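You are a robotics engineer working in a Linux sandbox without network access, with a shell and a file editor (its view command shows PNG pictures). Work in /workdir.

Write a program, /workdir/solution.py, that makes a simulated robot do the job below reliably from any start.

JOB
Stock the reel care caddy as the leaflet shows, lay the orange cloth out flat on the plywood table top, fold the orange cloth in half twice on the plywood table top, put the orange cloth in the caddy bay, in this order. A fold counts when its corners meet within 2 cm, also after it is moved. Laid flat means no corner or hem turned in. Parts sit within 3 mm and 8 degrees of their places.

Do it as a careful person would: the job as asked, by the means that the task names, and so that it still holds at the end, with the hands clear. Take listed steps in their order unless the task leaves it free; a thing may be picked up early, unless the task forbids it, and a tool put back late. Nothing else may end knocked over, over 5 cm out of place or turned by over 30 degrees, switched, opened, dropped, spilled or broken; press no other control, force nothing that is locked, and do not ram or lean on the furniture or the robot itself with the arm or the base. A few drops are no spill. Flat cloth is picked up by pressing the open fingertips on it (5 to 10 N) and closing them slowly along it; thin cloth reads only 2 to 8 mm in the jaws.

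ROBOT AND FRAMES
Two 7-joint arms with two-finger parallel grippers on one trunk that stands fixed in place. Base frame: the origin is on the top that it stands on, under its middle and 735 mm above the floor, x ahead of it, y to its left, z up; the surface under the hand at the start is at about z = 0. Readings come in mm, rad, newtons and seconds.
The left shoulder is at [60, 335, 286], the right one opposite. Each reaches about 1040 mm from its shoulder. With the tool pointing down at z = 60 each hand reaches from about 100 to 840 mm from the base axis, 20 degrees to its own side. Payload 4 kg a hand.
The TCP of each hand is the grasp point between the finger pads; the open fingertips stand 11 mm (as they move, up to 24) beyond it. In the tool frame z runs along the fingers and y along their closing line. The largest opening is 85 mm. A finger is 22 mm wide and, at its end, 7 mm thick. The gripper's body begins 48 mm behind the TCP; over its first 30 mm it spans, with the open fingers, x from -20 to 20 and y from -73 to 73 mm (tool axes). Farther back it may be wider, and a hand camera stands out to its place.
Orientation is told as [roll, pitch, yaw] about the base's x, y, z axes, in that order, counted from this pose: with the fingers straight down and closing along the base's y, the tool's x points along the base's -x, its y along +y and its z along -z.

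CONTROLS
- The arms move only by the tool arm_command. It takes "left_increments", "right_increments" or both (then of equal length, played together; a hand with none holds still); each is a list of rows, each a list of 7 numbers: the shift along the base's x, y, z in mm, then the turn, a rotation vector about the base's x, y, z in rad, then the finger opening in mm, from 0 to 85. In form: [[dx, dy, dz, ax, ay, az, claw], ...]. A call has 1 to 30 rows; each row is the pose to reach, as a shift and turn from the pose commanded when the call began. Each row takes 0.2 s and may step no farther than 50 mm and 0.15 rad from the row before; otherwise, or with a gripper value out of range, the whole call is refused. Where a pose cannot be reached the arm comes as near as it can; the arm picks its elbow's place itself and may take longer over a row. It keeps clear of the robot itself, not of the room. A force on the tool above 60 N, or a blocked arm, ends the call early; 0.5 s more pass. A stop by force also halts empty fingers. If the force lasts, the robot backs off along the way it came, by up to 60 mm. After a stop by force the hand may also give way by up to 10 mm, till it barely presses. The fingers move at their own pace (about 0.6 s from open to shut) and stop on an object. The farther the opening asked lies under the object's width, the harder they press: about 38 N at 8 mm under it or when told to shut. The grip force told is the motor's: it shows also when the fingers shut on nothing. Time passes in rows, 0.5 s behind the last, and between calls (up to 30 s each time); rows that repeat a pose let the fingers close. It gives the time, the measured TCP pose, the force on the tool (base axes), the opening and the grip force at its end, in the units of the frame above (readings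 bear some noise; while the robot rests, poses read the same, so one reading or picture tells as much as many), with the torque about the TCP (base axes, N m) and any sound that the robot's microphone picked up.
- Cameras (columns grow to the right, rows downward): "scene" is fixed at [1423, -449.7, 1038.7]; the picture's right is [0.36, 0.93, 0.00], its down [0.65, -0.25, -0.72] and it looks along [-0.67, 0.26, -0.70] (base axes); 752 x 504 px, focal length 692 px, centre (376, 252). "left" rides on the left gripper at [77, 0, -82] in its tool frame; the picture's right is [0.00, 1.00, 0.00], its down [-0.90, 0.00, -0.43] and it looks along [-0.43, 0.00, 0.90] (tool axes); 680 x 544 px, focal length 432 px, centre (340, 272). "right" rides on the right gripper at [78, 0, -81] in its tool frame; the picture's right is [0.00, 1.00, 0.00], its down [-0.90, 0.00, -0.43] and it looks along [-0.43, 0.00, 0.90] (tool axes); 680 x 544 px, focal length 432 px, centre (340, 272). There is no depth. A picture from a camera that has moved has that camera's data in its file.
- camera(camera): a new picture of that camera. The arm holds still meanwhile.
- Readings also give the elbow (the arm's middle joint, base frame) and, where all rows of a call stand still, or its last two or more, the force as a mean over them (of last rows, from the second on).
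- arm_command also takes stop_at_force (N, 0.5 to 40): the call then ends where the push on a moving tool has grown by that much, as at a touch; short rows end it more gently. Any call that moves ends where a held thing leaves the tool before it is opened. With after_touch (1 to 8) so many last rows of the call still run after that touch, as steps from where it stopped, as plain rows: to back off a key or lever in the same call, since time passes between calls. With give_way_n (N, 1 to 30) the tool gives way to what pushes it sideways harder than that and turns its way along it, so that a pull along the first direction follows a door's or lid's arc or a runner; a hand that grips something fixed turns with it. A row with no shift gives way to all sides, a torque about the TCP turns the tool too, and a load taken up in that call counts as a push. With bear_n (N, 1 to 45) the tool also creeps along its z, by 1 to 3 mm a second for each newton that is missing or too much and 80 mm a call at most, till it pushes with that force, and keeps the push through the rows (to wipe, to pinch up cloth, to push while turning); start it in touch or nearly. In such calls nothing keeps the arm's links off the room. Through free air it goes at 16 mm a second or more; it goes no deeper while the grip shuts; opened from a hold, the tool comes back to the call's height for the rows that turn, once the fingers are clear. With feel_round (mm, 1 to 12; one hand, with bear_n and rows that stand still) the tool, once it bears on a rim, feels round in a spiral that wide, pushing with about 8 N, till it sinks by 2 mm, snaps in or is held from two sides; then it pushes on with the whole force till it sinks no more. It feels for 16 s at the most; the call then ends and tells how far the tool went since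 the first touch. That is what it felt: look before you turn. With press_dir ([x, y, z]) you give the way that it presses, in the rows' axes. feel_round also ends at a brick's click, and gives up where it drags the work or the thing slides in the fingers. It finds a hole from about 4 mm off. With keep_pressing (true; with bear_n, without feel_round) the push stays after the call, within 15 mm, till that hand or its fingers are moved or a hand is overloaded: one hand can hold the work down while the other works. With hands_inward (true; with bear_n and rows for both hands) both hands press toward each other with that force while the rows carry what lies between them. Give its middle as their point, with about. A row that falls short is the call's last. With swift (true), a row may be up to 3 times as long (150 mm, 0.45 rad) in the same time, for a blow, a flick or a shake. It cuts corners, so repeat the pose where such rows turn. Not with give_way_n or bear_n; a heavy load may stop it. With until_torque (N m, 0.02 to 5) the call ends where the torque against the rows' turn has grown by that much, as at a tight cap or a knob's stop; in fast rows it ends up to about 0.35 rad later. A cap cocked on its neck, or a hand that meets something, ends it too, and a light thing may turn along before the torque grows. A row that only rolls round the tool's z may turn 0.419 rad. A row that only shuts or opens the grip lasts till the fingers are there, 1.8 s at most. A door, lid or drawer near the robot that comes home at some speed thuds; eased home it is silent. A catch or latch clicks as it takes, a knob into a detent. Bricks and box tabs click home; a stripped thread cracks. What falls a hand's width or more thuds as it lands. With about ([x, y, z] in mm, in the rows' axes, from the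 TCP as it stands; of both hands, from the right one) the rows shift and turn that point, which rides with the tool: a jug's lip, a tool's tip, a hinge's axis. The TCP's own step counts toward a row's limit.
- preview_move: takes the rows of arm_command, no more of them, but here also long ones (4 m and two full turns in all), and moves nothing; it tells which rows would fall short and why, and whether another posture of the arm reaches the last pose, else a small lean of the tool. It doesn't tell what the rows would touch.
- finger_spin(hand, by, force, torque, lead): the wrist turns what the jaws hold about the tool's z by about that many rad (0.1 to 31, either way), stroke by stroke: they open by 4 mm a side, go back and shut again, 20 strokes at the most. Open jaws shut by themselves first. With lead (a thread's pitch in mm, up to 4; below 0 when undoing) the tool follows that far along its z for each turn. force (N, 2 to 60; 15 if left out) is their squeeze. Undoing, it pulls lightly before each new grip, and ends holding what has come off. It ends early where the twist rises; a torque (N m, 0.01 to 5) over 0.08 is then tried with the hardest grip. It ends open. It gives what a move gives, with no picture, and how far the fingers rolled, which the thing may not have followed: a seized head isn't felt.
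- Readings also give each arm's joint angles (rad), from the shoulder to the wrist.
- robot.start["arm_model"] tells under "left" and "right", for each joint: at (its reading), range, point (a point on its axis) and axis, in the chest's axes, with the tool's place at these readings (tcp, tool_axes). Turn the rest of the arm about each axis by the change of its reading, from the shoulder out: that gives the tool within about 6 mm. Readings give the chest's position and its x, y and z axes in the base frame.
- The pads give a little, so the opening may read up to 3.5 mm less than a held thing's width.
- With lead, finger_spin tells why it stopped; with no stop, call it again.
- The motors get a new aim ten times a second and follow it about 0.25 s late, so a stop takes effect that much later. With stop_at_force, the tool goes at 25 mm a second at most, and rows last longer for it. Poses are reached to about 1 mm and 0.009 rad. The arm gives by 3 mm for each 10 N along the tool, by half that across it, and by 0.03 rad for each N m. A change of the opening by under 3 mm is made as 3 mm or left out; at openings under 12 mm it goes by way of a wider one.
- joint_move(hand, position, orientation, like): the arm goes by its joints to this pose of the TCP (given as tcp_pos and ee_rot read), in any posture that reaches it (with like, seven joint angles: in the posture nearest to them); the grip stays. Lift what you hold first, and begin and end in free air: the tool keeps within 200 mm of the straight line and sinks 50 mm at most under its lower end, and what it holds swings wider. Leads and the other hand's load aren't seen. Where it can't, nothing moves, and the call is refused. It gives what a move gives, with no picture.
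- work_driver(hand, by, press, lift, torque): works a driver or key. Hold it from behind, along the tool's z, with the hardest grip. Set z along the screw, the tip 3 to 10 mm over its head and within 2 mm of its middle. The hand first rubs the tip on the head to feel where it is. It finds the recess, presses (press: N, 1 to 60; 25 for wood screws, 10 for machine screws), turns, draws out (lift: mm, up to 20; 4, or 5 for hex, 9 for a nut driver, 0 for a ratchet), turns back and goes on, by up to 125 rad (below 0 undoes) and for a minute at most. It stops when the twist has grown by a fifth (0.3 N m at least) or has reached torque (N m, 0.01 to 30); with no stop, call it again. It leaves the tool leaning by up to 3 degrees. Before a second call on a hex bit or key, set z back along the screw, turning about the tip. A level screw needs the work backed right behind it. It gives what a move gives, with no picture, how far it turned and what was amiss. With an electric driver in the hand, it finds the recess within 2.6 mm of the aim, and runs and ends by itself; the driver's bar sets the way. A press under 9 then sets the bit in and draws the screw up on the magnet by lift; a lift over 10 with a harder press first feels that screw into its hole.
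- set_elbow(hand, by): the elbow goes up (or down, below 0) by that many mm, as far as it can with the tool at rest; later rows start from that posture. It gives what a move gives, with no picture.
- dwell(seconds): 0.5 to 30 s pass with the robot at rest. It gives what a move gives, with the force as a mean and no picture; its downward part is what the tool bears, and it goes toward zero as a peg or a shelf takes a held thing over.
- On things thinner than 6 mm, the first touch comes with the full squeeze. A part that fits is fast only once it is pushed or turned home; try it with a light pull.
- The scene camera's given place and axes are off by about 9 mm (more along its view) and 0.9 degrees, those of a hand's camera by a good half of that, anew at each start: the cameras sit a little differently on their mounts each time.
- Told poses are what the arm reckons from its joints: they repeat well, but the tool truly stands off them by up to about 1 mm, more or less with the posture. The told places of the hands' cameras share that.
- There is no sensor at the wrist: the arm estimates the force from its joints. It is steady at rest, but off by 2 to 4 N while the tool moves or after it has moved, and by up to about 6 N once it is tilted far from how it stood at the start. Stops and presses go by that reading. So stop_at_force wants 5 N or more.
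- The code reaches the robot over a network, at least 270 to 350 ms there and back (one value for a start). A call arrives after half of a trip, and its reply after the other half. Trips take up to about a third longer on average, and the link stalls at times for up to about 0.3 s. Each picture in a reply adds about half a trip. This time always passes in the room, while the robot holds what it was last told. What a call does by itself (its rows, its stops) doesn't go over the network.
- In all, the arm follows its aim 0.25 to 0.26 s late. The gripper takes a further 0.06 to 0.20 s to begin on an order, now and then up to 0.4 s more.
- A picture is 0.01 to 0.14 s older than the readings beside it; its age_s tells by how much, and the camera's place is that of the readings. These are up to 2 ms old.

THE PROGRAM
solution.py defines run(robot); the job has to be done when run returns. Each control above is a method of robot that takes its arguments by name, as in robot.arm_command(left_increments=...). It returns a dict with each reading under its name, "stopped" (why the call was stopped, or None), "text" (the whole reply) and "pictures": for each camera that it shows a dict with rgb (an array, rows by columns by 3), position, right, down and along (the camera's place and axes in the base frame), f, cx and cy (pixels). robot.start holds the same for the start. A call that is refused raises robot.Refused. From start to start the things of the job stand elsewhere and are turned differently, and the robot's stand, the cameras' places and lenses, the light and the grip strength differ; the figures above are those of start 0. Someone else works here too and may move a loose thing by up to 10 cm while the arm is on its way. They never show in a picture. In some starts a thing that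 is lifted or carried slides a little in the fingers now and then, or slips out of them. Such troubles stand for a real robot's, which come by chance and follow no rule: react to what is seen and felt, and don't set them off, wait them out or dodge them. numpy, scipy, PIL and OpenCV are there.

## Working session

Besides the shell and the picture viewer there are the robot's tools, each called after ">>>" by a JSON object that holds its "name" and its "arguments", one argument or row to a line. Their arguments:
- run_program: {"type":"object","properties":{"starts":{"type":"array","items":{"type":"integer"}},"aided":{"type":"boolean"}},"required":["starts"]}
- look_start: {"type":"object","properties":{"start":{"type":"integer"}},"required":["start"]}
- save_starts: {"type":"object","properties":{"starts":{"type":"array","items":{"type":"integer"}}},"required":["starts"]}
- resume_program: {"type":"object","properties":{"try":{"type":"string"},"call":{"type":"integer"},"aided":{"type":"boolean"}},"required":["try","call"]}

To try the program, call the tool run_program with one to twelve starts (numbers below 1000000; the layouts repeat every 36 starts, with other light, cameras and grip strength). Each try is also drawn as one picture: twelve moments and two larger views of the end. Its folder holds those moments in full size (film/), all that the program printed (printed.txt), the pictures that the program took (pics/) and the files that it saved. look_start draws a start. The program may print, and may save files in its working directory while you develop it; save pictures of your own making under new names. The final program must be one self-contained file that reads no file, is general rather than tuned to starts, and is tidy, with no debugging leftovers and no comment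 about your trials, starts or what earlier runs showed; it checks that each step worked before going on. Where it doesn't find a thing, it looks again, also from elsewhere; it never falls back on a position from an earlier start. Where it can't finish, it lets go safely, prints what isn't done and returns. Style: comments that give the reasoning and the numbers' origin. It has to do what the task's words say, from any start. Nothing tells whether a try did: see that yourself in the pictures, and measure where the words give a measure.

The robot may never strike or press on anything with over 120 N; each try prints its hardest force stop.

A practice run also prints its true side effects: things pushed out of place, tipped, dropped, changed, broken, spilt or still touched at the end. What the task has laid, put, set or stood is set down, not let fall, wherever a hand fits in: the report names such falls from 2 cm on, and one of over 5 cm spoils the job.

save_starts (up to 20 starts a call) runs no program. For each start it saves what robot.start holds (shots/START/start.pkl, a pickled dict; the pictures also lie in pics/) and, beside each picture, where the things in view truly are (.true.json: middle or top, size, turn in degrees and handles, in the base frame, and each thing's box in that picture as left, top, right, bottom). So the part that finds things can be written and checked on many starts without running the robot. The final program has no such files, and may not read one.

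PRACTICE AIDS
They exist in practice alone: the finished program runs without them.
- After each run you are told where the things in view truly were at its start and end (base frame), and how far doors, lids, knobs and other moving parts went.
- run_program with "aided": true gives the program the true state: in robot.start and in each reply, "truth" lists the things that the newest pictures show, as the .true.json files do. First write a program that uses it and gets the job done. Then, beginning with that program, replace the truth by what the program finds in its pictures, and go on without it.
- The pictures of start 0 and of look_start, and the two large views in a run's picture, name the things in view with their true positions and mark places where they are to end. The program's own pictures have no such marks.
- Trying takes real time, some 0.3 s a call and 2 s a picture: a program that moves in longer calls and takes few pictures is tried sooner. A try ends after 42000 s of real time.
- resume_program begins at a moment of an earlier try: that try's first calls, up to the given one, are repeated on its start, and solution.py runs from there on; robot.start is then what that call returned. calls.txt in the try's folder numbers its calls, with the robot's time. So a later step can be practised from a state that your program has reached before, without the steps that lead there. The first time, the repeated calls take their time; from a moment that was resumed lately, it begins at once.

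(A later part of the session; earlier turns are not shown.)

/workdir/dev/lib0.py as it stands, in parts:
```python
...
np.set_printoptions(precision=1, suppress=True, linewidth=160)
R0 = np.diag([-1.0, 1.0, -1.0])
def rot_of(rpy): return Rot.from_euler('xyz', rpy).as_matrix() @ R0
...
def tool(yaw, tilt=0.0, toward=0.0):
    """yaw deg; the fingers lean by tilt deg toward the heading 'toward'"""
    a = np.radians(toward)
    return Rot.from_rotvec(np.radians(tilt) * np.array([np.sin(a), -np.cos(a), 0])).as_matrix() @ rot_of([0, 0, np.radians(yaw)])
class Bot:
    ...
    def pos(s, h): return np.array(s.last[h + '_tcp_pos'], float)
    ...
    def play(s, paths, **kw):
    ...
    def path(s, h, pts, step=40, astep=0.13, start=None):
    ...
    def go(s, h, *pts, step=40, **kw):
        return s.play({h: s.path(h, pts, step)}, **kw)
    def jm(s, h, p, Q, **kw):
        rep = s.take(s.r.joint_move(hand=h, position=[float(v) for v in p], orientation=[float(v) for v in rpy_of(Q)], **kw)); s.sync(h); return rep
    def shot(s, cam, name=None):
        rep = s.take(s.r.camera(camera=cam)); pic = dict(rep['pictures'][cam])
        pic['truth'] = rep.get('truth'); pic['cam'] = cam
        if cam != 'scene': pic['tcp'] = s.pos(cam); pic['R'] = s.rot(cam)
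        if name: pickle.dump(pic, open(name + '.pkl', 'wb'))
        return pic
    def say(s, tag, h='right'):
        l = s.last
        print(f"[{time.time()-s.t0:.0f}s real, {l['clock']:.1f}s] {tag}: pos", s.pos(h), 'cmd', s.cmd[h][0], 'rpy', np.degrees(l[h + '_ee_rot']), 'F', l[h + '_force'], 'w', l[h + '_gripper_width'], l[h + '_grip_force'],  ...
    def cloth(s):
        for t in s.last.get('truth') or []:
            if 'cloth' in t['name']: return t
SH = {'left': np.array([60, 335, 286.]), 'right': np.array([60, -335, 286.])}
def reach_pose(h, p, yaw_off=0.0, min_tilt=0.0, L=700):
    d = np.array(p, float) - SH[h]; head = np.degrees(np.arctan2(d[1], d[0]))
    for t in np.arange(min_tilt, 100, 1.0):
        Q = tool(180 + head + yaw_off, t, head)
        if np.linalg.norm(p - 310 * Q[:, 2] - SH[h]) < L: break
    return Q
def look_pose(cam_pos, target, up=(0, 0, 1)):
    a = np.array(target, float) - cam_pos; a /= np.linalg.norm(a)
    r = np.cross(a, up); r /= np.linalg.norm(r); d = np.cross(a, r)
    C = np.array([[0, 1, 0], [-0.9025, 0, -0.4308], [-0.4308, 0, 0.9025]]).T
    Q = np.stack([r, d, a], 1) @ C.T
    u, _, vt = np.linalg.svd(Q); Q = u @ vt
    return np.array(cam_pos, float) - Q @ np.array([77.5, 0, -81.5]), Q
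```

>>> {"name": "run_program", "arguments": {
  "starts": [0,2,8,29],
  "aided": true
}}

```text
start 0: the program ran to its end; ended at 58 s after 20 calls; force stops 0; side effects: none; picture: runs/005_start0/film.png
truly, at the start (base frame, mm): grease jar middle [515.0, -77.0, 32.0], turned 42.0 degrees; polish jar middle [375.0, -77.0, 36.0], turned -42.0 degrees; cleaner bottle middle [445.0, -80.0, 52.0], turned 0.0 degrees; reel oil bottle middle [540.0, 8.0, 49.0], turned 57.0 degrees; swab tube middle [413.0, 6.0, 49.0], turned -19.0 degrees; wax stick middle [350.0, 3.0, 40.0], turned -57.0 degrees; graphite tube middle [477.0, 10.0, 46.0], turned 19.0 degrees; orange cloth middle [895.0, 69.0, 21.0], its own corners [[830.0, -16.0, 7.0], [904.0, 41.0, 1.0], [997.0, -5.0, 10.0], [840.0, 196.0, 1.0]], 29% lying open; plywood table top top [445.0, -2.0, 0.0], turned 0.0 degrees; caddy bay top [445.0, -28.0, 8.0], turned 0.0 degrees; caddy leaflet middle [418.0, 261.0, 133.0], turned 0.0 degrees; reel care caddy middle [445.0, -2.0, 14.0], turned 0.0 degrees
truly, at the end (base frame, mm): grease jar middle [515.0, -77.0, 32.0], turned 42.0 degrees; polish jar middle [375.0, -77.0, 36.0], turned -42.0 degrees; cleaner bottle middle [445.0, -80.0, 52.0], turned 0.0 degrees; reel oil bottle middle [540.0, 8.0, 49.0], turned 57.0 degrees; swab tube middle [413.0, 6.0, 49.0], turned -19.0 degrees; wax stick middle [350.0, 3.0, 40.0], turned -57.0 degrees; graphite tube middle [477.0, 10.0, 46.0], turned 19.0 degrees; orange cloth middle [674.0, -229.0, 12.0], its own corners [[689.0, -231.0, 1.0], [802.0, -148.0, 5.0], [707.0, -309.0, 1.0], [543.0, -325.0, 20.0]], 40% lying open; plywood table top top [445.0, -2.0, 0.0], turned 0.0 degrees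; caddy bay top [445.0, -28.0, 8.0], turned 0.0 degrees; caddy leaflet middle [418.0, 261.0, 133.0], turned 0.0 degrees; reel care caddy middle [445.0, -2.0, 14.0], turned 0.0 degrees
4] w 85.0 0.0 q [0.609, 0.401, 0.447, 1.468, -0.26, 0.969, 0.234] stop None
[40s real, 20.9s] above: pos [849.5 178.9  32.6] cmd [847.9 177.6  29. ] rpy [   0.    48.2 -146.9] F [-1.4, -0.1, 1.4] w 50.0 0.1 q [0.628, 1.41, 0.257, 0.538, -0.449, 0.375, 0.225] stop None
[54s real, 23.8s] touch: pos [849.7 179.2  23.2] cmd [849.7 179.2  23.2] rpy [   0.4   48.  -146.7] F [-1.7, 1.0, 1.5] w 50.0 0.1 q [0.628, 1.431, 0.264, 0.52, -0.443, 0.379, 0.213] stop stopped in row 5 (right hand): the force on the tool changed by as much as was asked; the commanded pose now lies on the row's line, as far along as the tool got
[106s real, 33.1s] closed: pos [848.3 178.7  24.8] cmd [849.7 179.2  23.2] rpy [  -0.2   48.  -147.3] F [0.7, 2.1, 6.1] w 2.4 38.0 q [0.628, 1.422, 0.255, 0.536, -0.445, 0.37, 0.216] stop None
{'name': 'orange cloth', 'centre': [891.0, 73.0, 20.0], 'corners': [[1001.0, 2.0, 1.0], [917.0, 211.0, 8.0], [837.0, 172.0, 6.0], [819.0, -10.0, 5.0]], 'top_z': 66.0, 'own_corners': [[831.0, -17.0, 8.0], [904.0, 41.0, 1.0], [1001.0, 2.0, 1.0], [854.0, 184.0, 0.0]], 'lies_open': 0.31}
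[159s real, 39.9s] lifted: pos [ 698.9 -221.3  469.9] cmd [ 700. -220.  470.] rpy [  -0.2   44.6 -170. ] F [0.3, 0.3, -0.6] w 2.4 38.0 q [0.492, 0.288, 0.475, 1.304, -0.272, 0.81, 0.199] stop None
{'name': 'orange cloth', 'centre': [712.0, -220.0, 252.0], 'corners': [[787.0, -280.0, 179.0], [778.0, -171.0, 121.0], [626.0, -217.0, 133.0], [640.0, -247.0, 156.0]], 'top_z': 461.0, 'own_corners': [[717.0, -235.0, 195.0], [710.0, -187.0, 48.0], [787.0, -280.0, 179.0], [705.0, -219.0, 445.0]], 'lies_open': 0.14}
[243s real, 49.9s] dragged: pos [ 562.3 -330.1   32. ] cmd [ 560. -330.   25.] rpy [  -0.5    0.7 -179.6] F [2.8, 3.5, 13.5] w 2.4 38.1 q [0.225, 0.808, 0.377, 1.672, -0.422, 0.733, 0.367] stop None
[272s real, 56.1s] look: pos [ 673.6 -230.8  340.3] cmd [ 674.8 -230.   340.4] rpy [  -0.4   30.3 -179.9] F [0.2, 2.7, 0.1] w 85.0 0.0 q [0.565, 0.415, 0.552, 1.41, -0.222, 0.848, -0.005] stop None
{'name': 'orange cloth', 'centre': [674.0, -229.0, 12.0], 'corners': [[753.0, -317.0, 4.0], [789.0, -92.0, 14.0], [521.0, -278.0, 9.0], [528.0, -334.0, 1.0]], 'top_z': 36.0, 'own_corners': [[689.0, -231.0, 1.0], [802.0, -148.0, 5.0], [707.0, -309.0, 1.0], [543.0, -325.0, 20.0]], 'lies_open': 0.4}
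[278s real, 56.1s] end: pos [ 673.6 -230.8  340.3] cmd [ 674.8 -230.   340.4] rpy [  -0.4   30.3 -179.9] F [0.2, 2.7, 0.1] w 85.0 0.0 q [0.565, 0.415, 0.552, 1.41, -0.222, 0.848, -0.005] stop None

start 2: the program ran to its end; ended at 50 s after 20 calls; force stops 0; side effects: none; picture: runs/005_start2/film.png
truly, at the start (base frame, mm): grease jar middle [515.0, -77.0, 32.0], turned 42.0 degrees; polish jar middle [375.0, -77.0, 36.0], turned -42.0 degrees; cleaner bottle middle [445.0, -80.0, 52.0], turned 0.0 degrees; reel oil bottle middle [540.0, 8.0, 49.0], turned 57.0 degrees; swab tube middle [413.0, 6.0, 49.0], turned -19.0 degrees; wax stick middle [350.0, 3.0, 40.0], turned -57.0 degrees; graphite tube middle [477.0, 10.0, 46.0], turned 19.0 degrees; orange cloth middle [860.0, -2.0, 21.0], its own corners [[811.0, -85.0, 17.0], [878.0, -20.0, 1.0], [944.0, -46.0, 1.0], [778.0, 64.0, 1.0]], 25% lying open; plywood table top top [445.0, -2.0, 0.0], turned 0.0 degrees; caddy bay top [445.0, -28.0, 8.0], turned 0.0 degrees; caddy leaflet middle [477.0, 276.0, 133.0], turned 0.0 degrees; reel care caddy middle [445.0, -2.0, 14.0], turned 0.0 degrees
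truly, at the end (base frame, mm): grease jar middle [515.0, -77.0, 32.0], turned 42.0 degrees; polish jar middle [375.0, -77.0, 36.0], turned -42.0 degrees; cleaner bottle middle [445.0, -80.0, 52.0], turned 0.0 degrees; reel oil bottle middle [540.0, 8.0, 49.0], turned 57.0 degrees; swab tube middle [413.0, 6.0, 49.0], turned -19.0 degrees; wax stick middle [350.0, 3.0, 40.0], turned -57.0 degrees; graphite tube middle [477.0, 10.0, 46.0], turned 19.0 degrees; orange cloth middle [598.0, -298.0, 16.0], its own corners [[760.0, -268.0, 1.0], [598.0, -328.0, 2.0], [535.0, -403.0, 2.0], [550.0, -294.0, 1.0]], 29% lying open; plywood table top top [445.0, -2.0, 0.0], turned 0.0 degrees; caddy bay top [445.0, -28.0, 8.0], turned 0.0 degrees; caddy leaflet middle [477.0, 276.0, 133.0], turned 0.0 degrees; reel care caddy middle [445.0, -2.0, 14.0], turned 0.0 degrees
above: pos [928.1 -36.4  33.3] cmd [926.3 -36.7  29. ] rpy [  -0.3   41.3 -161.1] F [-1.7, -0.4, 0.5] w 49.6 0.0 q [0.394, 1.388, 0.339, 0.513, -0.492, 0.557, 0.202] stop None
[61s real, 23.6s] touch: pos [926.8 -36.   24. ] cmd [926.8 -36.   24. ] rpy [  -0.5   41.2 -161.2] F [-0.7, -0.1, 1.7] w 49.6 0.1 q [0.393, 1.396, 0.328, 0.517, -0.492, 0.545, 0.208] stop stopped in row 4 (right hand): the force on the tool changed by as much as was asked; the commanded pose now lies on the row's line, as far along as the tool got
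[94s real, 27.5s] closed: pos [927.2 -36.1  26.5] cmd [926.8 -36.   24. ] rpy [  -0.3   41.  -161.1] F [-3.0, -0.5, 4.8] w 0.8 31.0 q [0.393, 1.396, 0.335, 0.508, -0.487, 0.559, 0.199] stop None
{'name': 'orange cloth', 'centre': [867.0, -8.0, 18.0], 'corners': [[988.0, -13.0, 1.0], [895.0, 75.0, 10.0], [777.0, 65.0, 1.0], [811.0, -86.0, 16.0]], 'top_z': 58.0, 'own_corners': [[811.0, -86.0, 16.0], [882.0, -27.0, 1.0], [935.0, -62.0, 9.0], [777.0, 65.0, 1.0]], 'lies_open': 0.26}
[127s real, 32.8s] lifted: pos [ 700.1 -221.2  469.2] cmd [ 700.1 -221.2  469.2] rpy [   0.5   44.7 -169.6] F [-2.0, -0.7, 0.3] w 0.0 25.0 q [0.494, 0.291, 0.471, 1.304, -0.255, 0.805, 0.187] stop stopped in row 21 (right hand): the held thing left the tool; the commanded pose is now the measured one
{'name': 'orange cloth', 'centre': [705.0, -221.0, 25.0], 'corners': [[812.0, -183.0, 13.0], [717.0, -130.0, 7.0], [626.0, -252.0, 1.0], [641.0, -343.0, 1.0]], 'top_z': 84.0, 'own_corners': [[794.0, -183.0, 1.0], [677.0, -280.0, 4.0], [641.0, -343.0, 1.0], [626.0, -252.0, 1.0]], 'lies_open': 0.24}
[180s real, 42.7s] dragged: pos [ 561.2 -329.9   28.5] cmd [ 560. -330.   25.] rpy [   0.     0.4 -179.5] F [1.4, 0.6, 6.1] w 0.0 25.0 q [0.215, 0.81, 0.347, 1.672, -0.384, 0.721, 0.332] stop None
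[214s real, 48.3s] look: pos [ 674.3 -229.5  340.8] cmd [ 674.8 -230.   340.4] rpy [ -0.1  30.7 179.9] F [-1.6, -0.9, 0.3] w 85.3 0.0 q [0.56, 0.412, 0.529, 1.412, -0.188, 0.838, -0.038] stop None
{'name': 'orange cloth', 'centre': [598.0, -298.0, 16.0], 'corners': [[760.0, -268.0, 1.0], [615.0, -182.0, 11.0], [521.0, -289.0, 9.0], [535.0, -403.0, 2.0]], 'top_z': 52.0, 'own_corners': [[760.0, -268.0, 1.0], [598.0, -328.0, 2.0], [535.0, -403.0, 2.0], [550.0, -294.0, 1.0]], 'lies_open': 0.29}
[220s real, 48.3s] end: pos [ 674.3 -229.5  340.8] cmd [ 674.8 -230.   340.4] rpy [ -0.1  30.7 179.9] F [-1.6, -0.9, 0.3] w 85.3 0.0 q [0.56, 0.412, 0.529, 1.412, -0.188, 0.838, -0.038] stop None

start 8: the program ran to its end; ended at 53 s after 20 calls; force stops 0; side effects: none; picture: runs/005_start8/film.png
truly, at the start (base frame, mm): grease jar middle [515.0, -77.0, 32.0], turned 42.0 degrees; polish jar middle [375.0, -77.0, 36.0], turned -42.0 degrees; cleaner bottle middle [445.0, -80.0, 52.0], turned 0.0 degrees; reel oil bottle middle [540.0, 8.0, 49.0], turned 57.0 degrees; swab tube middle [413.0, 6.0, 49.0], turned -19.0 degrees; wax stick middle [350.0, 3.0, 40.0], turned -57.0 degrees; graphite tube middle [477.0, 10.0, 46.0], turned 19.0 degrees; orange cloth middle [881.0, 63.0, 23.0], its own corners [[817.0, -15.0, 7.0], [889.0, 44.0, 2.0], [927.0, 11.0, 1.0], [799.0, 151.0, 1.0]], 24% lying open; plywood table top top [445.0, -2.0, 0.0], turned 0.0 degrees; caddy bay top [445.0, -28.0, 8.0], turned 0.0 degrees; caddy leaflet middle [409.0, 267.0, 133.0], turned -2.0 degrees; reel care caddy middle [445.0, -2.0, 14.0], turned 0.0 degrees
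truly, at the end (base frame, mm): grease jar middle [515.0, -77.0, 32.0], turned 42.0 degrees; polish jar middle [375.0, -77.0, 36.0], turned -42.0 degrees; cleaner bottle middle [445.0, -80.0, 52.0], turned 0.0 degrees; reel oil bottle middle [540.0, 8.0, 49.0], turned 57.0 degrees; swab tube middle [413.0, 6.0, 49.0], turned -19.0 degrees; graphite tube middle [477.0, 10.0, 46.0], turned 19.0 degrees; orange cloth middle [873.0, 67.0, 21.0], its own corners [[822.0, -16.0, 2.0], [889.0, 44.0, 2.0], [924.0, 14.0, 1.0], [787.0, 160.0, 1.0]], 27% lying open; plywood table top top [445.0, -2.0, 0.0], turned 0.0 degrees; caddy bay top [445.0, -28.0, 8.0], turned 0.0 degrees; caddy leaflet middle [409.0, 267.0, 133.0], turned -2.0 degrees; reel care caddy middle [445.0, -2.0, 14.0], turned 0.0 degrees
 0.237] stop None
[39s real, 20.9s] above: pos [813.1 136.5  29.5] cmd [812.6 136.4  29. ] rpy [  -0.3   34.3 -148.4] F [0.6, -0.2, 0.3] w 50.4 0.1 q [0.621, 1.353, 0.318, 0.527, -0.414, 0.693, 0.147] stop None
[57s real, 23.8s] touch: pos [814.1 136.9  22. ] cmd [814.1 136.9  22. ] rpy [   0.2   34.4 -148.2] F [0.4, 1.1, 0.2] w 50.8 0.2 q [0.623, 1.368, 0.321, 0.513, -0.407, 0.688, 0.14] stop stopped in row 4 (right hand): the force on the tool changed by as much as was asked; the commanded pose now lies on the row's line, as far along as the tool got
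[104s real, 32.8s] closed: pos [813.7 137.7  25.7] cmd [814.1 136.9  22. ] rpy [  -0.2   34.5 -147.9] F [0.5, -0.3, 3.1] w 6.3 2.5 q [0.62, 1.361, 0.309, 0.52, -0.41, 0.686, 0.155] stop None
{'name': 'orange cloth', 'centre': [874.0, 68.0, 21.0], 'corners': [[978.0, 71.0, 14.0], [844.0, 189.0, 13.0], [792.0, 110.0, 16.0], [850.0, -20.0, 1.0]], 'top_z': 60.0, 'own_corners': [[822.0, -15.0, 1.0], [889.0, 44.0, 2.0], [923.0, 15.0, 1.0], [811.0, 141.0, 2.0]], 'lies_open': 0.25}
[118s real, 35.0s] lifted: pos [776.2 112.1 103.7] cmd [776.2 112.1 103.7] rpy [   0.    34.  -147.8] F [-1.3, 0.2, -0.9] w 0.0 14.4 q [0.644, 1.108, 0.274, 0.846, -0.393, 0.628, 0.218] stop stopped in row 4 (right hand): the held thing left the tool; the commanded pose is now the measured one
{'name': 'orange cloth', 'centre': [873.0, 67.0, 21.0], 'corners': [[964.0, 31.0, 1.0], [853.0, 181.0, 29.0], [787.0, 160.0, 1.0], [822.0, -16.0, 2.0]], 'top_z': 59.0, 'own_corners': [[822.0, -16.0, 2.0], [889.0, 44.0, 2.0], [924.0, 14.0, 1.0], [787.0, 160.0, 1.0]], 'lies_open': 0.27}
[149s real, 46.6s] dragged: pos [ 560.2 -329.7   25.7] cmd [ 560. -330.   25.] rpy [  -0.2    0.2 -179.6] F [-0.7, -3.1, 0.2] w 0.0 13.9 q [0.218, 0.817, 0.354, 1.674, -0.4, 0.719, 0.344] stop None
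[160s real, 51.5s] look: pos [ 674.9 -229.7  341.4] cmd [ 674.8 -230.   340.4] rpy [  0.   30.6 180. ] F [-0.4, -1.3, -0.6] w 85.3 0.1 q [0.557, 0.414, 0.525, 1.407, -0.188, 0.841, -0.037] stop None
{'name': 'orange cloth', 'centre': [873.0, 67.0, 21.0], 'corners': [[964.0, 31.0, 1.0], [853.0, 181.0, 29.0], [787.0, 160.0, 1.0], [822.0, -16.0, 2.0]], 'top_z': 59.0, 'own_corners': [[822.0, -16.0, 2.0], [889.0, 44.0, 2.0], [924.0, 14.0, 1.0], [787.0, 160.0, 1.0]], 'lies_open': 0.27}
[166s real, 51.5s] end: pos [ 674.9 -229.7  341.4] cmd [ 674.8 -230.   340.4] rpy [  0.   30.6 180. ] F [-0.4, -1.3, -0.6] w 85.3 0.1 q [0.557, 0.414, 0.525, 1.407, -0.188, 0.841, -0.037] stop None

start 29: the program ran to its end; ended at 66 s after 20 calls; force stops 0; side effects: none; picture: runs/005_start29/film.png
truly, at the start (base frame, mm): grease jar middle [515.0, -77.0, 32.0], turned 42.0 degrees; polish jar middle [375.0, -77.0, 36.0], turned -42.0 degrees; cleaner bottle middle [445.0, -80.0, 52.0], turned 0.0 degrees; reel oil bottle middle [540.0, 8.0, 49.0], turned 57.0 degrees; swab tube middle [413.0, 6.0, 49.0], turned -19.0 degrees; wax stick middle [350.0, 3.0, 40.0], turned -57.0 degrees; graphite tube middle [477.0, 10.0, 46.0], turned 19.0 degrees; orange cloth middle [863.0, -11.0, 20.0], its own corners [[803.0, -108.0, 7.0], [869.0, -32.0, 1.0], [986.0, -48.0, 25.0], [768.0, 92.0, 1.0]], 30% lying open; plywood table top top [445.0, -2.0, 0.0], turned 0.0 degrees; caddy bay top [445.0, -28.0, 8.0], turned 0.0 degrees; caddy leaflet middle [471.0, 277.0, 133.0], turned 1.0 degrees; reel care caddy middle [445.0, -2.0, 14.0], turned 0.0 degrees
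truly, at the end (base frame, mm): grease jar middle [515.0, -77.0, 32.0], turned 42.0 degrees; polish jar middle [375.0, -77.0, 36.0], turned -42.0 degrees; cleaner bottle middle [445.0, -80.0, 52.0], turned 0.0 degrees; reel oil bottle middle [540.0, 8.0, 49.0], turned 57.0 degrees; swab tube middle [413.0, 6.0, 49.0], turned -19.0 degrees; wax stick middle [350.0, 3.0, 40.0], turned -57.0 degrees; graphite tube middle [477.0, 10.0, 46.0], turned 19.0 degrees; orange cloth middle [679.0, -233.0, 12.0], its own corners [[625.0, -204.0, 2.0], [875.0, -198.0, 3.0], [748.0, -210.0, 2.0], [548.0, -318.0, 20.0]], 37% lying open; plywood table top top [445.0, -2.0, 0.0], turned 0.0 degrees; caddy leaflet middle [471.0, 277.0, 133.0], turned 1.0 degrees; reel care caddy middle [445.0, -2.0, 14.0], turned 0.0 degrees
.1 0.0 q [0.613, 0.405, 0.447, 1.463, -0.255, 0.972, 0.227] stop None
[41s real, 20.5s] above: pos [783.1  77.8  31.4] cmd [781.6  77.3  29. ] rpy [   0.    23.1 -150.1] F [-1.1, -0.8, -0.7] w 50.5 0.1 q [0.586, 1.302, 0.328, 0.548, -0.38, 0.92, 0.134] stop None
[57s real, 23.3s] touch: pos [782.3  77.7  23.5] cmd [782.3  77.7  23.5] rpy [   0.    22.9 -150.1] F [-0.3, -0.4, 1.4] w 50.5 0.3 q [0.585, 1.312, 0.325, 0.546, -0.379, 0.913, 0.134] stop stopped in row 3 (right hand): the force on the tool changed by as much as was asked; the commanded pose now lies on the row's line, as far along as the tool got
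[195s real, 41.8s] closed: pos [782.2  76.9  26.4] cmd [782.3  77.7  23.5] rpy [  -0.1   23.3 -150.2] F [0.0, -0.3, 3.3] w 2.3 37.4 q [0.586, 1.3, 0.321, 0.569, -0.38, 0.899, 0.14] stop None
{'name': 'orange cloth', 'centre': [858.0, -9.0, 19.0], 'corners': [[989.0, -47.0, 19.0], [888.0, 99.0, 1.0], [770.0, 70.0, 11.0], [800.0, -109.0, 3.0]], 'top_z': 60.0, 'own_corners': [[800.0, -109.0, 3.0], [869.0, -31.0, 1.0], [989.0, -47.0, 19.0], [790.0, 82.0, 1.0]], 'lies_open': 0.31}
[243s real, 48.2s] lifted: pos [ 699.3 -220.5  470.1] cmd [ 700. -220.  470.] rpy [  -0.3   45.2 -170. ] F [0.1, -0.5, -3.1] w 2.3 37.7 q [0.489, 0.284, 0.468, 1.316, -0.272, 0.792, 0.201] stop None
{'name': 'orange cloth', 'centre': [728.0, -216.0, 268.0], 'corners': [[767.0, -284.0, 117.0], [753.0, -134.0, 164.0], [642.0, -202.0, 187.0], [681.0, -288.0, 170.0]], 'top_z': 474.0, 'own_corners': [[642.0, -202.0, 187.0], [776.0, -227.0, 67.0], [706.0, -235.0, 208.0], [717.0, -217.0, 450.0]], 'lies_open': 0.16}
[338s real, 58.6s] dragged: pos [ 560.8 -330.5   27.9] cmd [ 560. -330.   25.] rpy [   0.     0.7 -179.5] F [2.8, 0.7, 5.0] w 2.3 37.6 q [0.232, 0.812, 0.379, 1.681, -0.422, 0.719, 0.367] stop None
[372s real, 64.3s] look: pos [ 674.2 -230.   340.5] cmd [ 674.8 -230.   340.4] rpy [ -0.2  30.6 179.9] F [-0.6, -0.6, -0.9] w 85.1 0.1 q [0.579, 0.417, 0.565, 1.414, -0.22, 0.841, -0.01] stop None
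{'name': 'orange cloth', 'centre': [679.0, -233.0, 12.0], 'corners': [[875.0, -198.0, 3.0], [784.0, -134.0, 1.0], [530.0, -284.0, 1.0], [543.0, -330.0, 13.0]], 'top_z': 47.0, 'own_corners': [[625.0, -204.0, 2.0], [875.0, -198.0, 3.0], [748.0, -210.0, 2.0], [548.0, -318.0, 20.0]], 'lies_open': 0.37}
[381s real, 64.3s] end: pos [ 674.2 -230.   340.5] cmd [ 674.8 -230.   340.4] rpy [ -0.2  30.6 179.9] F [-0.6, -0.6, -0.9] w 85.1 0.1 q [0.579, 0.417, 0.565, 1.414, -0.22, 0.841, -0.01] stop None
```

```bash
cd /workdir; ls runs
```

```text
002_start1
004_start0
005_start0
005_start2
005_start29
005_start8
```

```bash
cd /workdir; cat > dev/mont.py <<'EOF'
import sys,pickle,cv2,numpy as np,glob
def load(f):
    if f.endswith('.pkl'): return pickle.load(open(f,'rb'))['rgb'][:,:,::-1].copy()
    return cv2.imread(f)
def mont(ims,cols,w=480,out='tmp/v.jpg',labels=None):
    h=int(w*ims[0].shape[0]/ims[0].shape[1]); o=[]
    for k,im in enumerate(ims):
        s=min(w/im.shape[1],h/im.shape[0]); r=cv2.resize(im,None,fx=s,fy=s,interpolation=cv2.INTER_AREA if s<1 else cv2.INTER_CUBIC)
        c=np.zeros((h,w,3),np.uint8); r=r[:h,:w]; c[:r.shape[0],:r.shape[1]]=r
        if labels: cv2.putText(c,labels[k],(4,14),0,0.5,(0,0,0),3); cv2.putText(c,labels[k],(4,14),0,0.5,(255,255,255),1)
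        o.append(c)
    while len(o)%cols: o.append(np.zeros((h,w,3),np.uint8))
    cv2.imwrite(out,np.vstack([np.hstack(o[i:i+cols]) for i in range(0,len(o),cols)]),[1,90])
if __name__=='__main__':
    cols=int(sys.argv[1]); w=int(sys.argv[2]); fs=sys.argv[3:]
    mont([load(f) for f in fs],cols,w,labels=[f.replace('runs/','').replace('_start','s').replace('.pkl','').replace('pics/','').replace('.png','') for f in fs])
EOF
python3 dev/mont.py 5 390 runs/005_start{0,2,8,29}/{a0,a1,a2,l2,a3}.pkl
```

```text
(no output)
```

View /workdir/tmp/v.jpg

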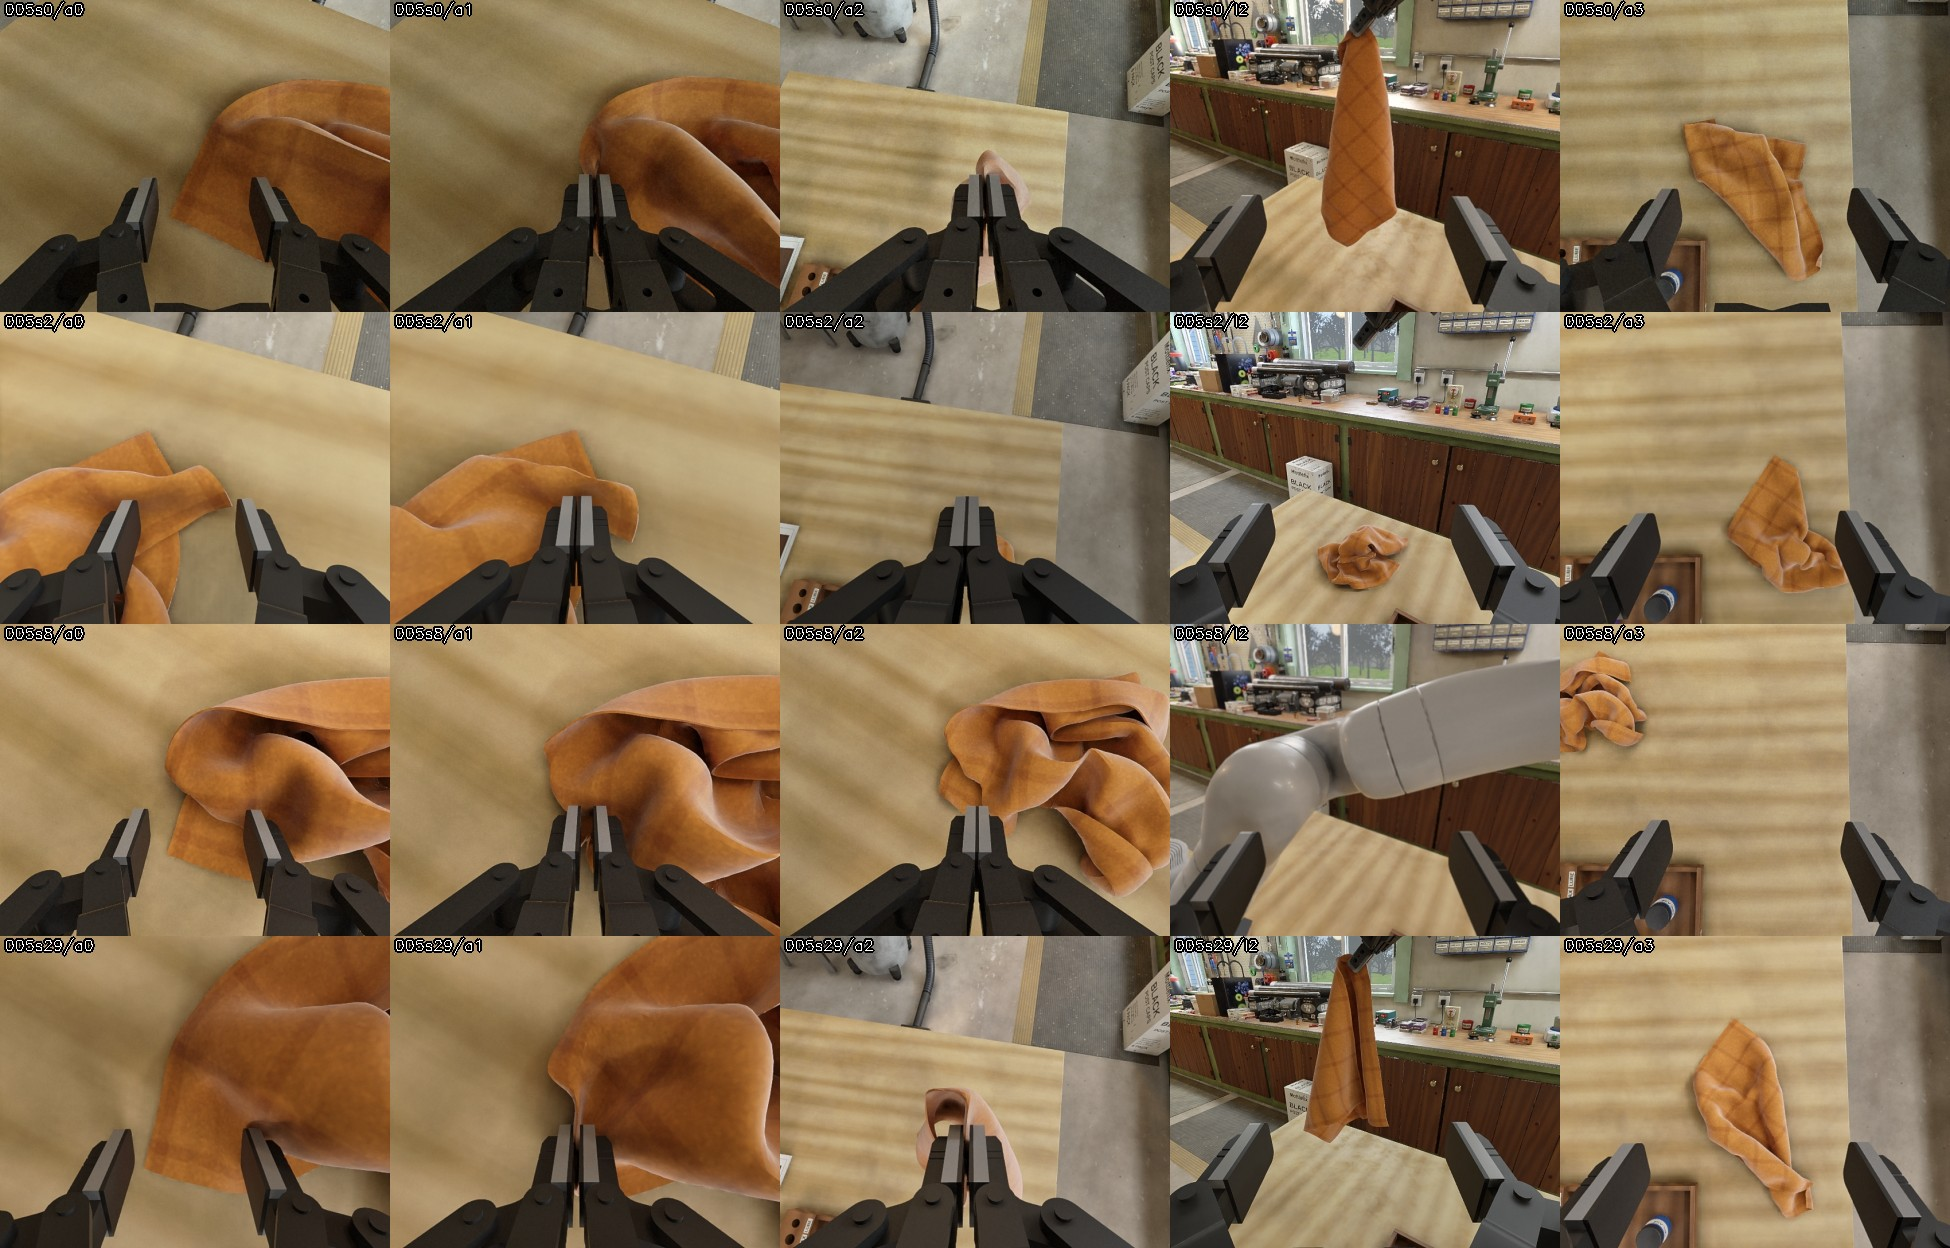

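```bash
cd /workdir; python3 - <<'EOF'
import re
s=open('dev/lib0.py').read()
s=s.replace("""'stop', l['stopped'], flush=True)""","""'stop', (l['stopped'] or '')[:70], flush=True, file=LOG)""")
s=s.replace("R0 = np.diag","LOG = open('log.txt', 'w')\ndef log(*a): print(*a, file=LOG, flush=True)\nR0 = np.diag",1)
s+='''
def both(b, L, R, step=40, **kw):
    ptsL, ptsR = [], []; pl, pr = b.cmd['left'], b.cmd['right']; out = {'left': [], 'right': []}
    for l, r in zip(L, R):
        n = max(len(b.path('left', [l], step, start=pl)), len(b.path('right', [r], step, start=pr)))
        out['left'] += b.path('left', [(*l[:3], n)], start=pl); out['right'] += b.path('right', [(*r[:3], n)], start=pr)
        pl, pr = out['left'][-1], out['right'][-1]
    return b.play(out, **kw)
def tip_drop(Q, w):
    ext = 24 - 13 * (max(w - 10, 0) / 75) ** 2
    return -Q[2, 2] * ext + 11 * abs(Q[2, 0])
def fpose(h, p, head, min_tilt=0.0, L=712):
    for t in np.arange(min_tilt, 100, 1.0):
        Q = tool(180 + head, t, head)
        if np.linalg.norm(p - 310 * Q[:, 2] - SH[h]) < L: break
    return Q
def own(b):
    c = b.cloth()
    return np.array(c['own_corners'], float), c
'''
open('dev/lib0.py','w').write(s)
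EOF
cat > dev/e3.py <<'EOF'
def pinch(b, h, xy, Q, w=36, force=7):
    g = np.array([xy[0], xy[1], 0.0]) - 24 * Q[:, 2] * [1, 1, 0]; g[2] = tip_drop(Q, w)
    b.go(h, (g + [0, 0, 90], Q, w), (g + [0, 0, 20], Q, w), (g + [0, 0, 4], Q, w, 2)); b.say('above', h)
    b.go(h, (None, None, w, 5), *[(None, None, x, 1) for x in (w * .75, w * .5, w * .25, 0, 0, 0)], bear_n=force, press_dir=[0, 0, -1]); b.say('closed', h)
def overhead(b, name, c=(760, -130)):
    p, Q = look_pose(np.array([c[0] - 60, c[1] - 10, 500.]), [c[0] - 60, c[1], 0], (1, 0, 0)); b.go('right', (p, Q, 85))
    b.shot('right', name); o, c = own(b); log(name, o.tolist(), c['lies_open'], c['top_z'], np.linalg.norm(o - np.roll(o, 1, 0), axis=1))
    return o
def run(robot):
    b = Bot(robot)
    o, c = own(b); log(c)
    b.go('left', (b.pos('left') + [0, 0, 150], None, None))
    b.jm('left', [600, 150, 400], tool(160, 30, -20), like=[0.3, 0.5, 0, 1.3, 0, 1.0, 0]); b.say('jm', 'left')
    b.jm('right', [600, -200, 300], tool(200, 20, 20)); b.say('jm')
    for h, k in (('left', 3), ('right', 0)):
        inw = np.array(c['centre']) - o[k]; inw[2] = 0; inw /= np.linalg.norm(inw)
        g = o[k] + 22 * inw; g[2] = 22
        Q = reach_pose(h, g, min_tilt=35, L=712, yaw_off=0)
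        pinch(b, h, g, Q); b.shot(h, 'p' + h)
    yl, yr = 10, -260
    def pair(x, z, t, wid=0):
        a, c = np.array([x, yl - wid, z]), np.array([x, yr + wid, z])
        return (a, fpose('left', a, -20, t), None), (c, fpose('right', c, 10, t), None)
    l0, r0 = (b.cmd['left'][0] + [0, 0, 100], None, None), (b.cmd['right'][0] + [0, 0, 100], None, None)
    seq = [(l0, r0), pair(800, 300, 50, 20), pair(830, 380, 55)]
    both(b, *zip(*seq), step=30); b.say('up', 'left'); b.say('up'); b.shot('scene', 's1'); log(b.cloth())
    seq = [pair(930, 320, 55), pair(880, 260, 50), pair(760, 130, 30), pair(660, 50, 15), pair(630, 28, 15)]
    both(b, *zip(*seq), step=22); b.say('down', 'left'); b.say('down'); b.shot('scene', 's2'); log(b.cloth())
    b.shot('left', 'l2'); b.shot('right', 'r2')
    up = lambda h, dz, w: (b.cmd[h][0] + [0, 0, dz], None, w)
    both(b, [up('left', -2, 40), up('left', 0, 40), up('left', 100, 40), ([500, 120, 350], None, 85)], [up('right', -2, 40), up('right', 0, 40), up('right', 100, 40), up('right', 200, 85)])
    o = overhead(b, 'a3'); b.shot('scene', 's3')
    b.say('end')
EOF
cat dev/lib0.py dev/e3.py > solution.py
```

```text
(no output)
```

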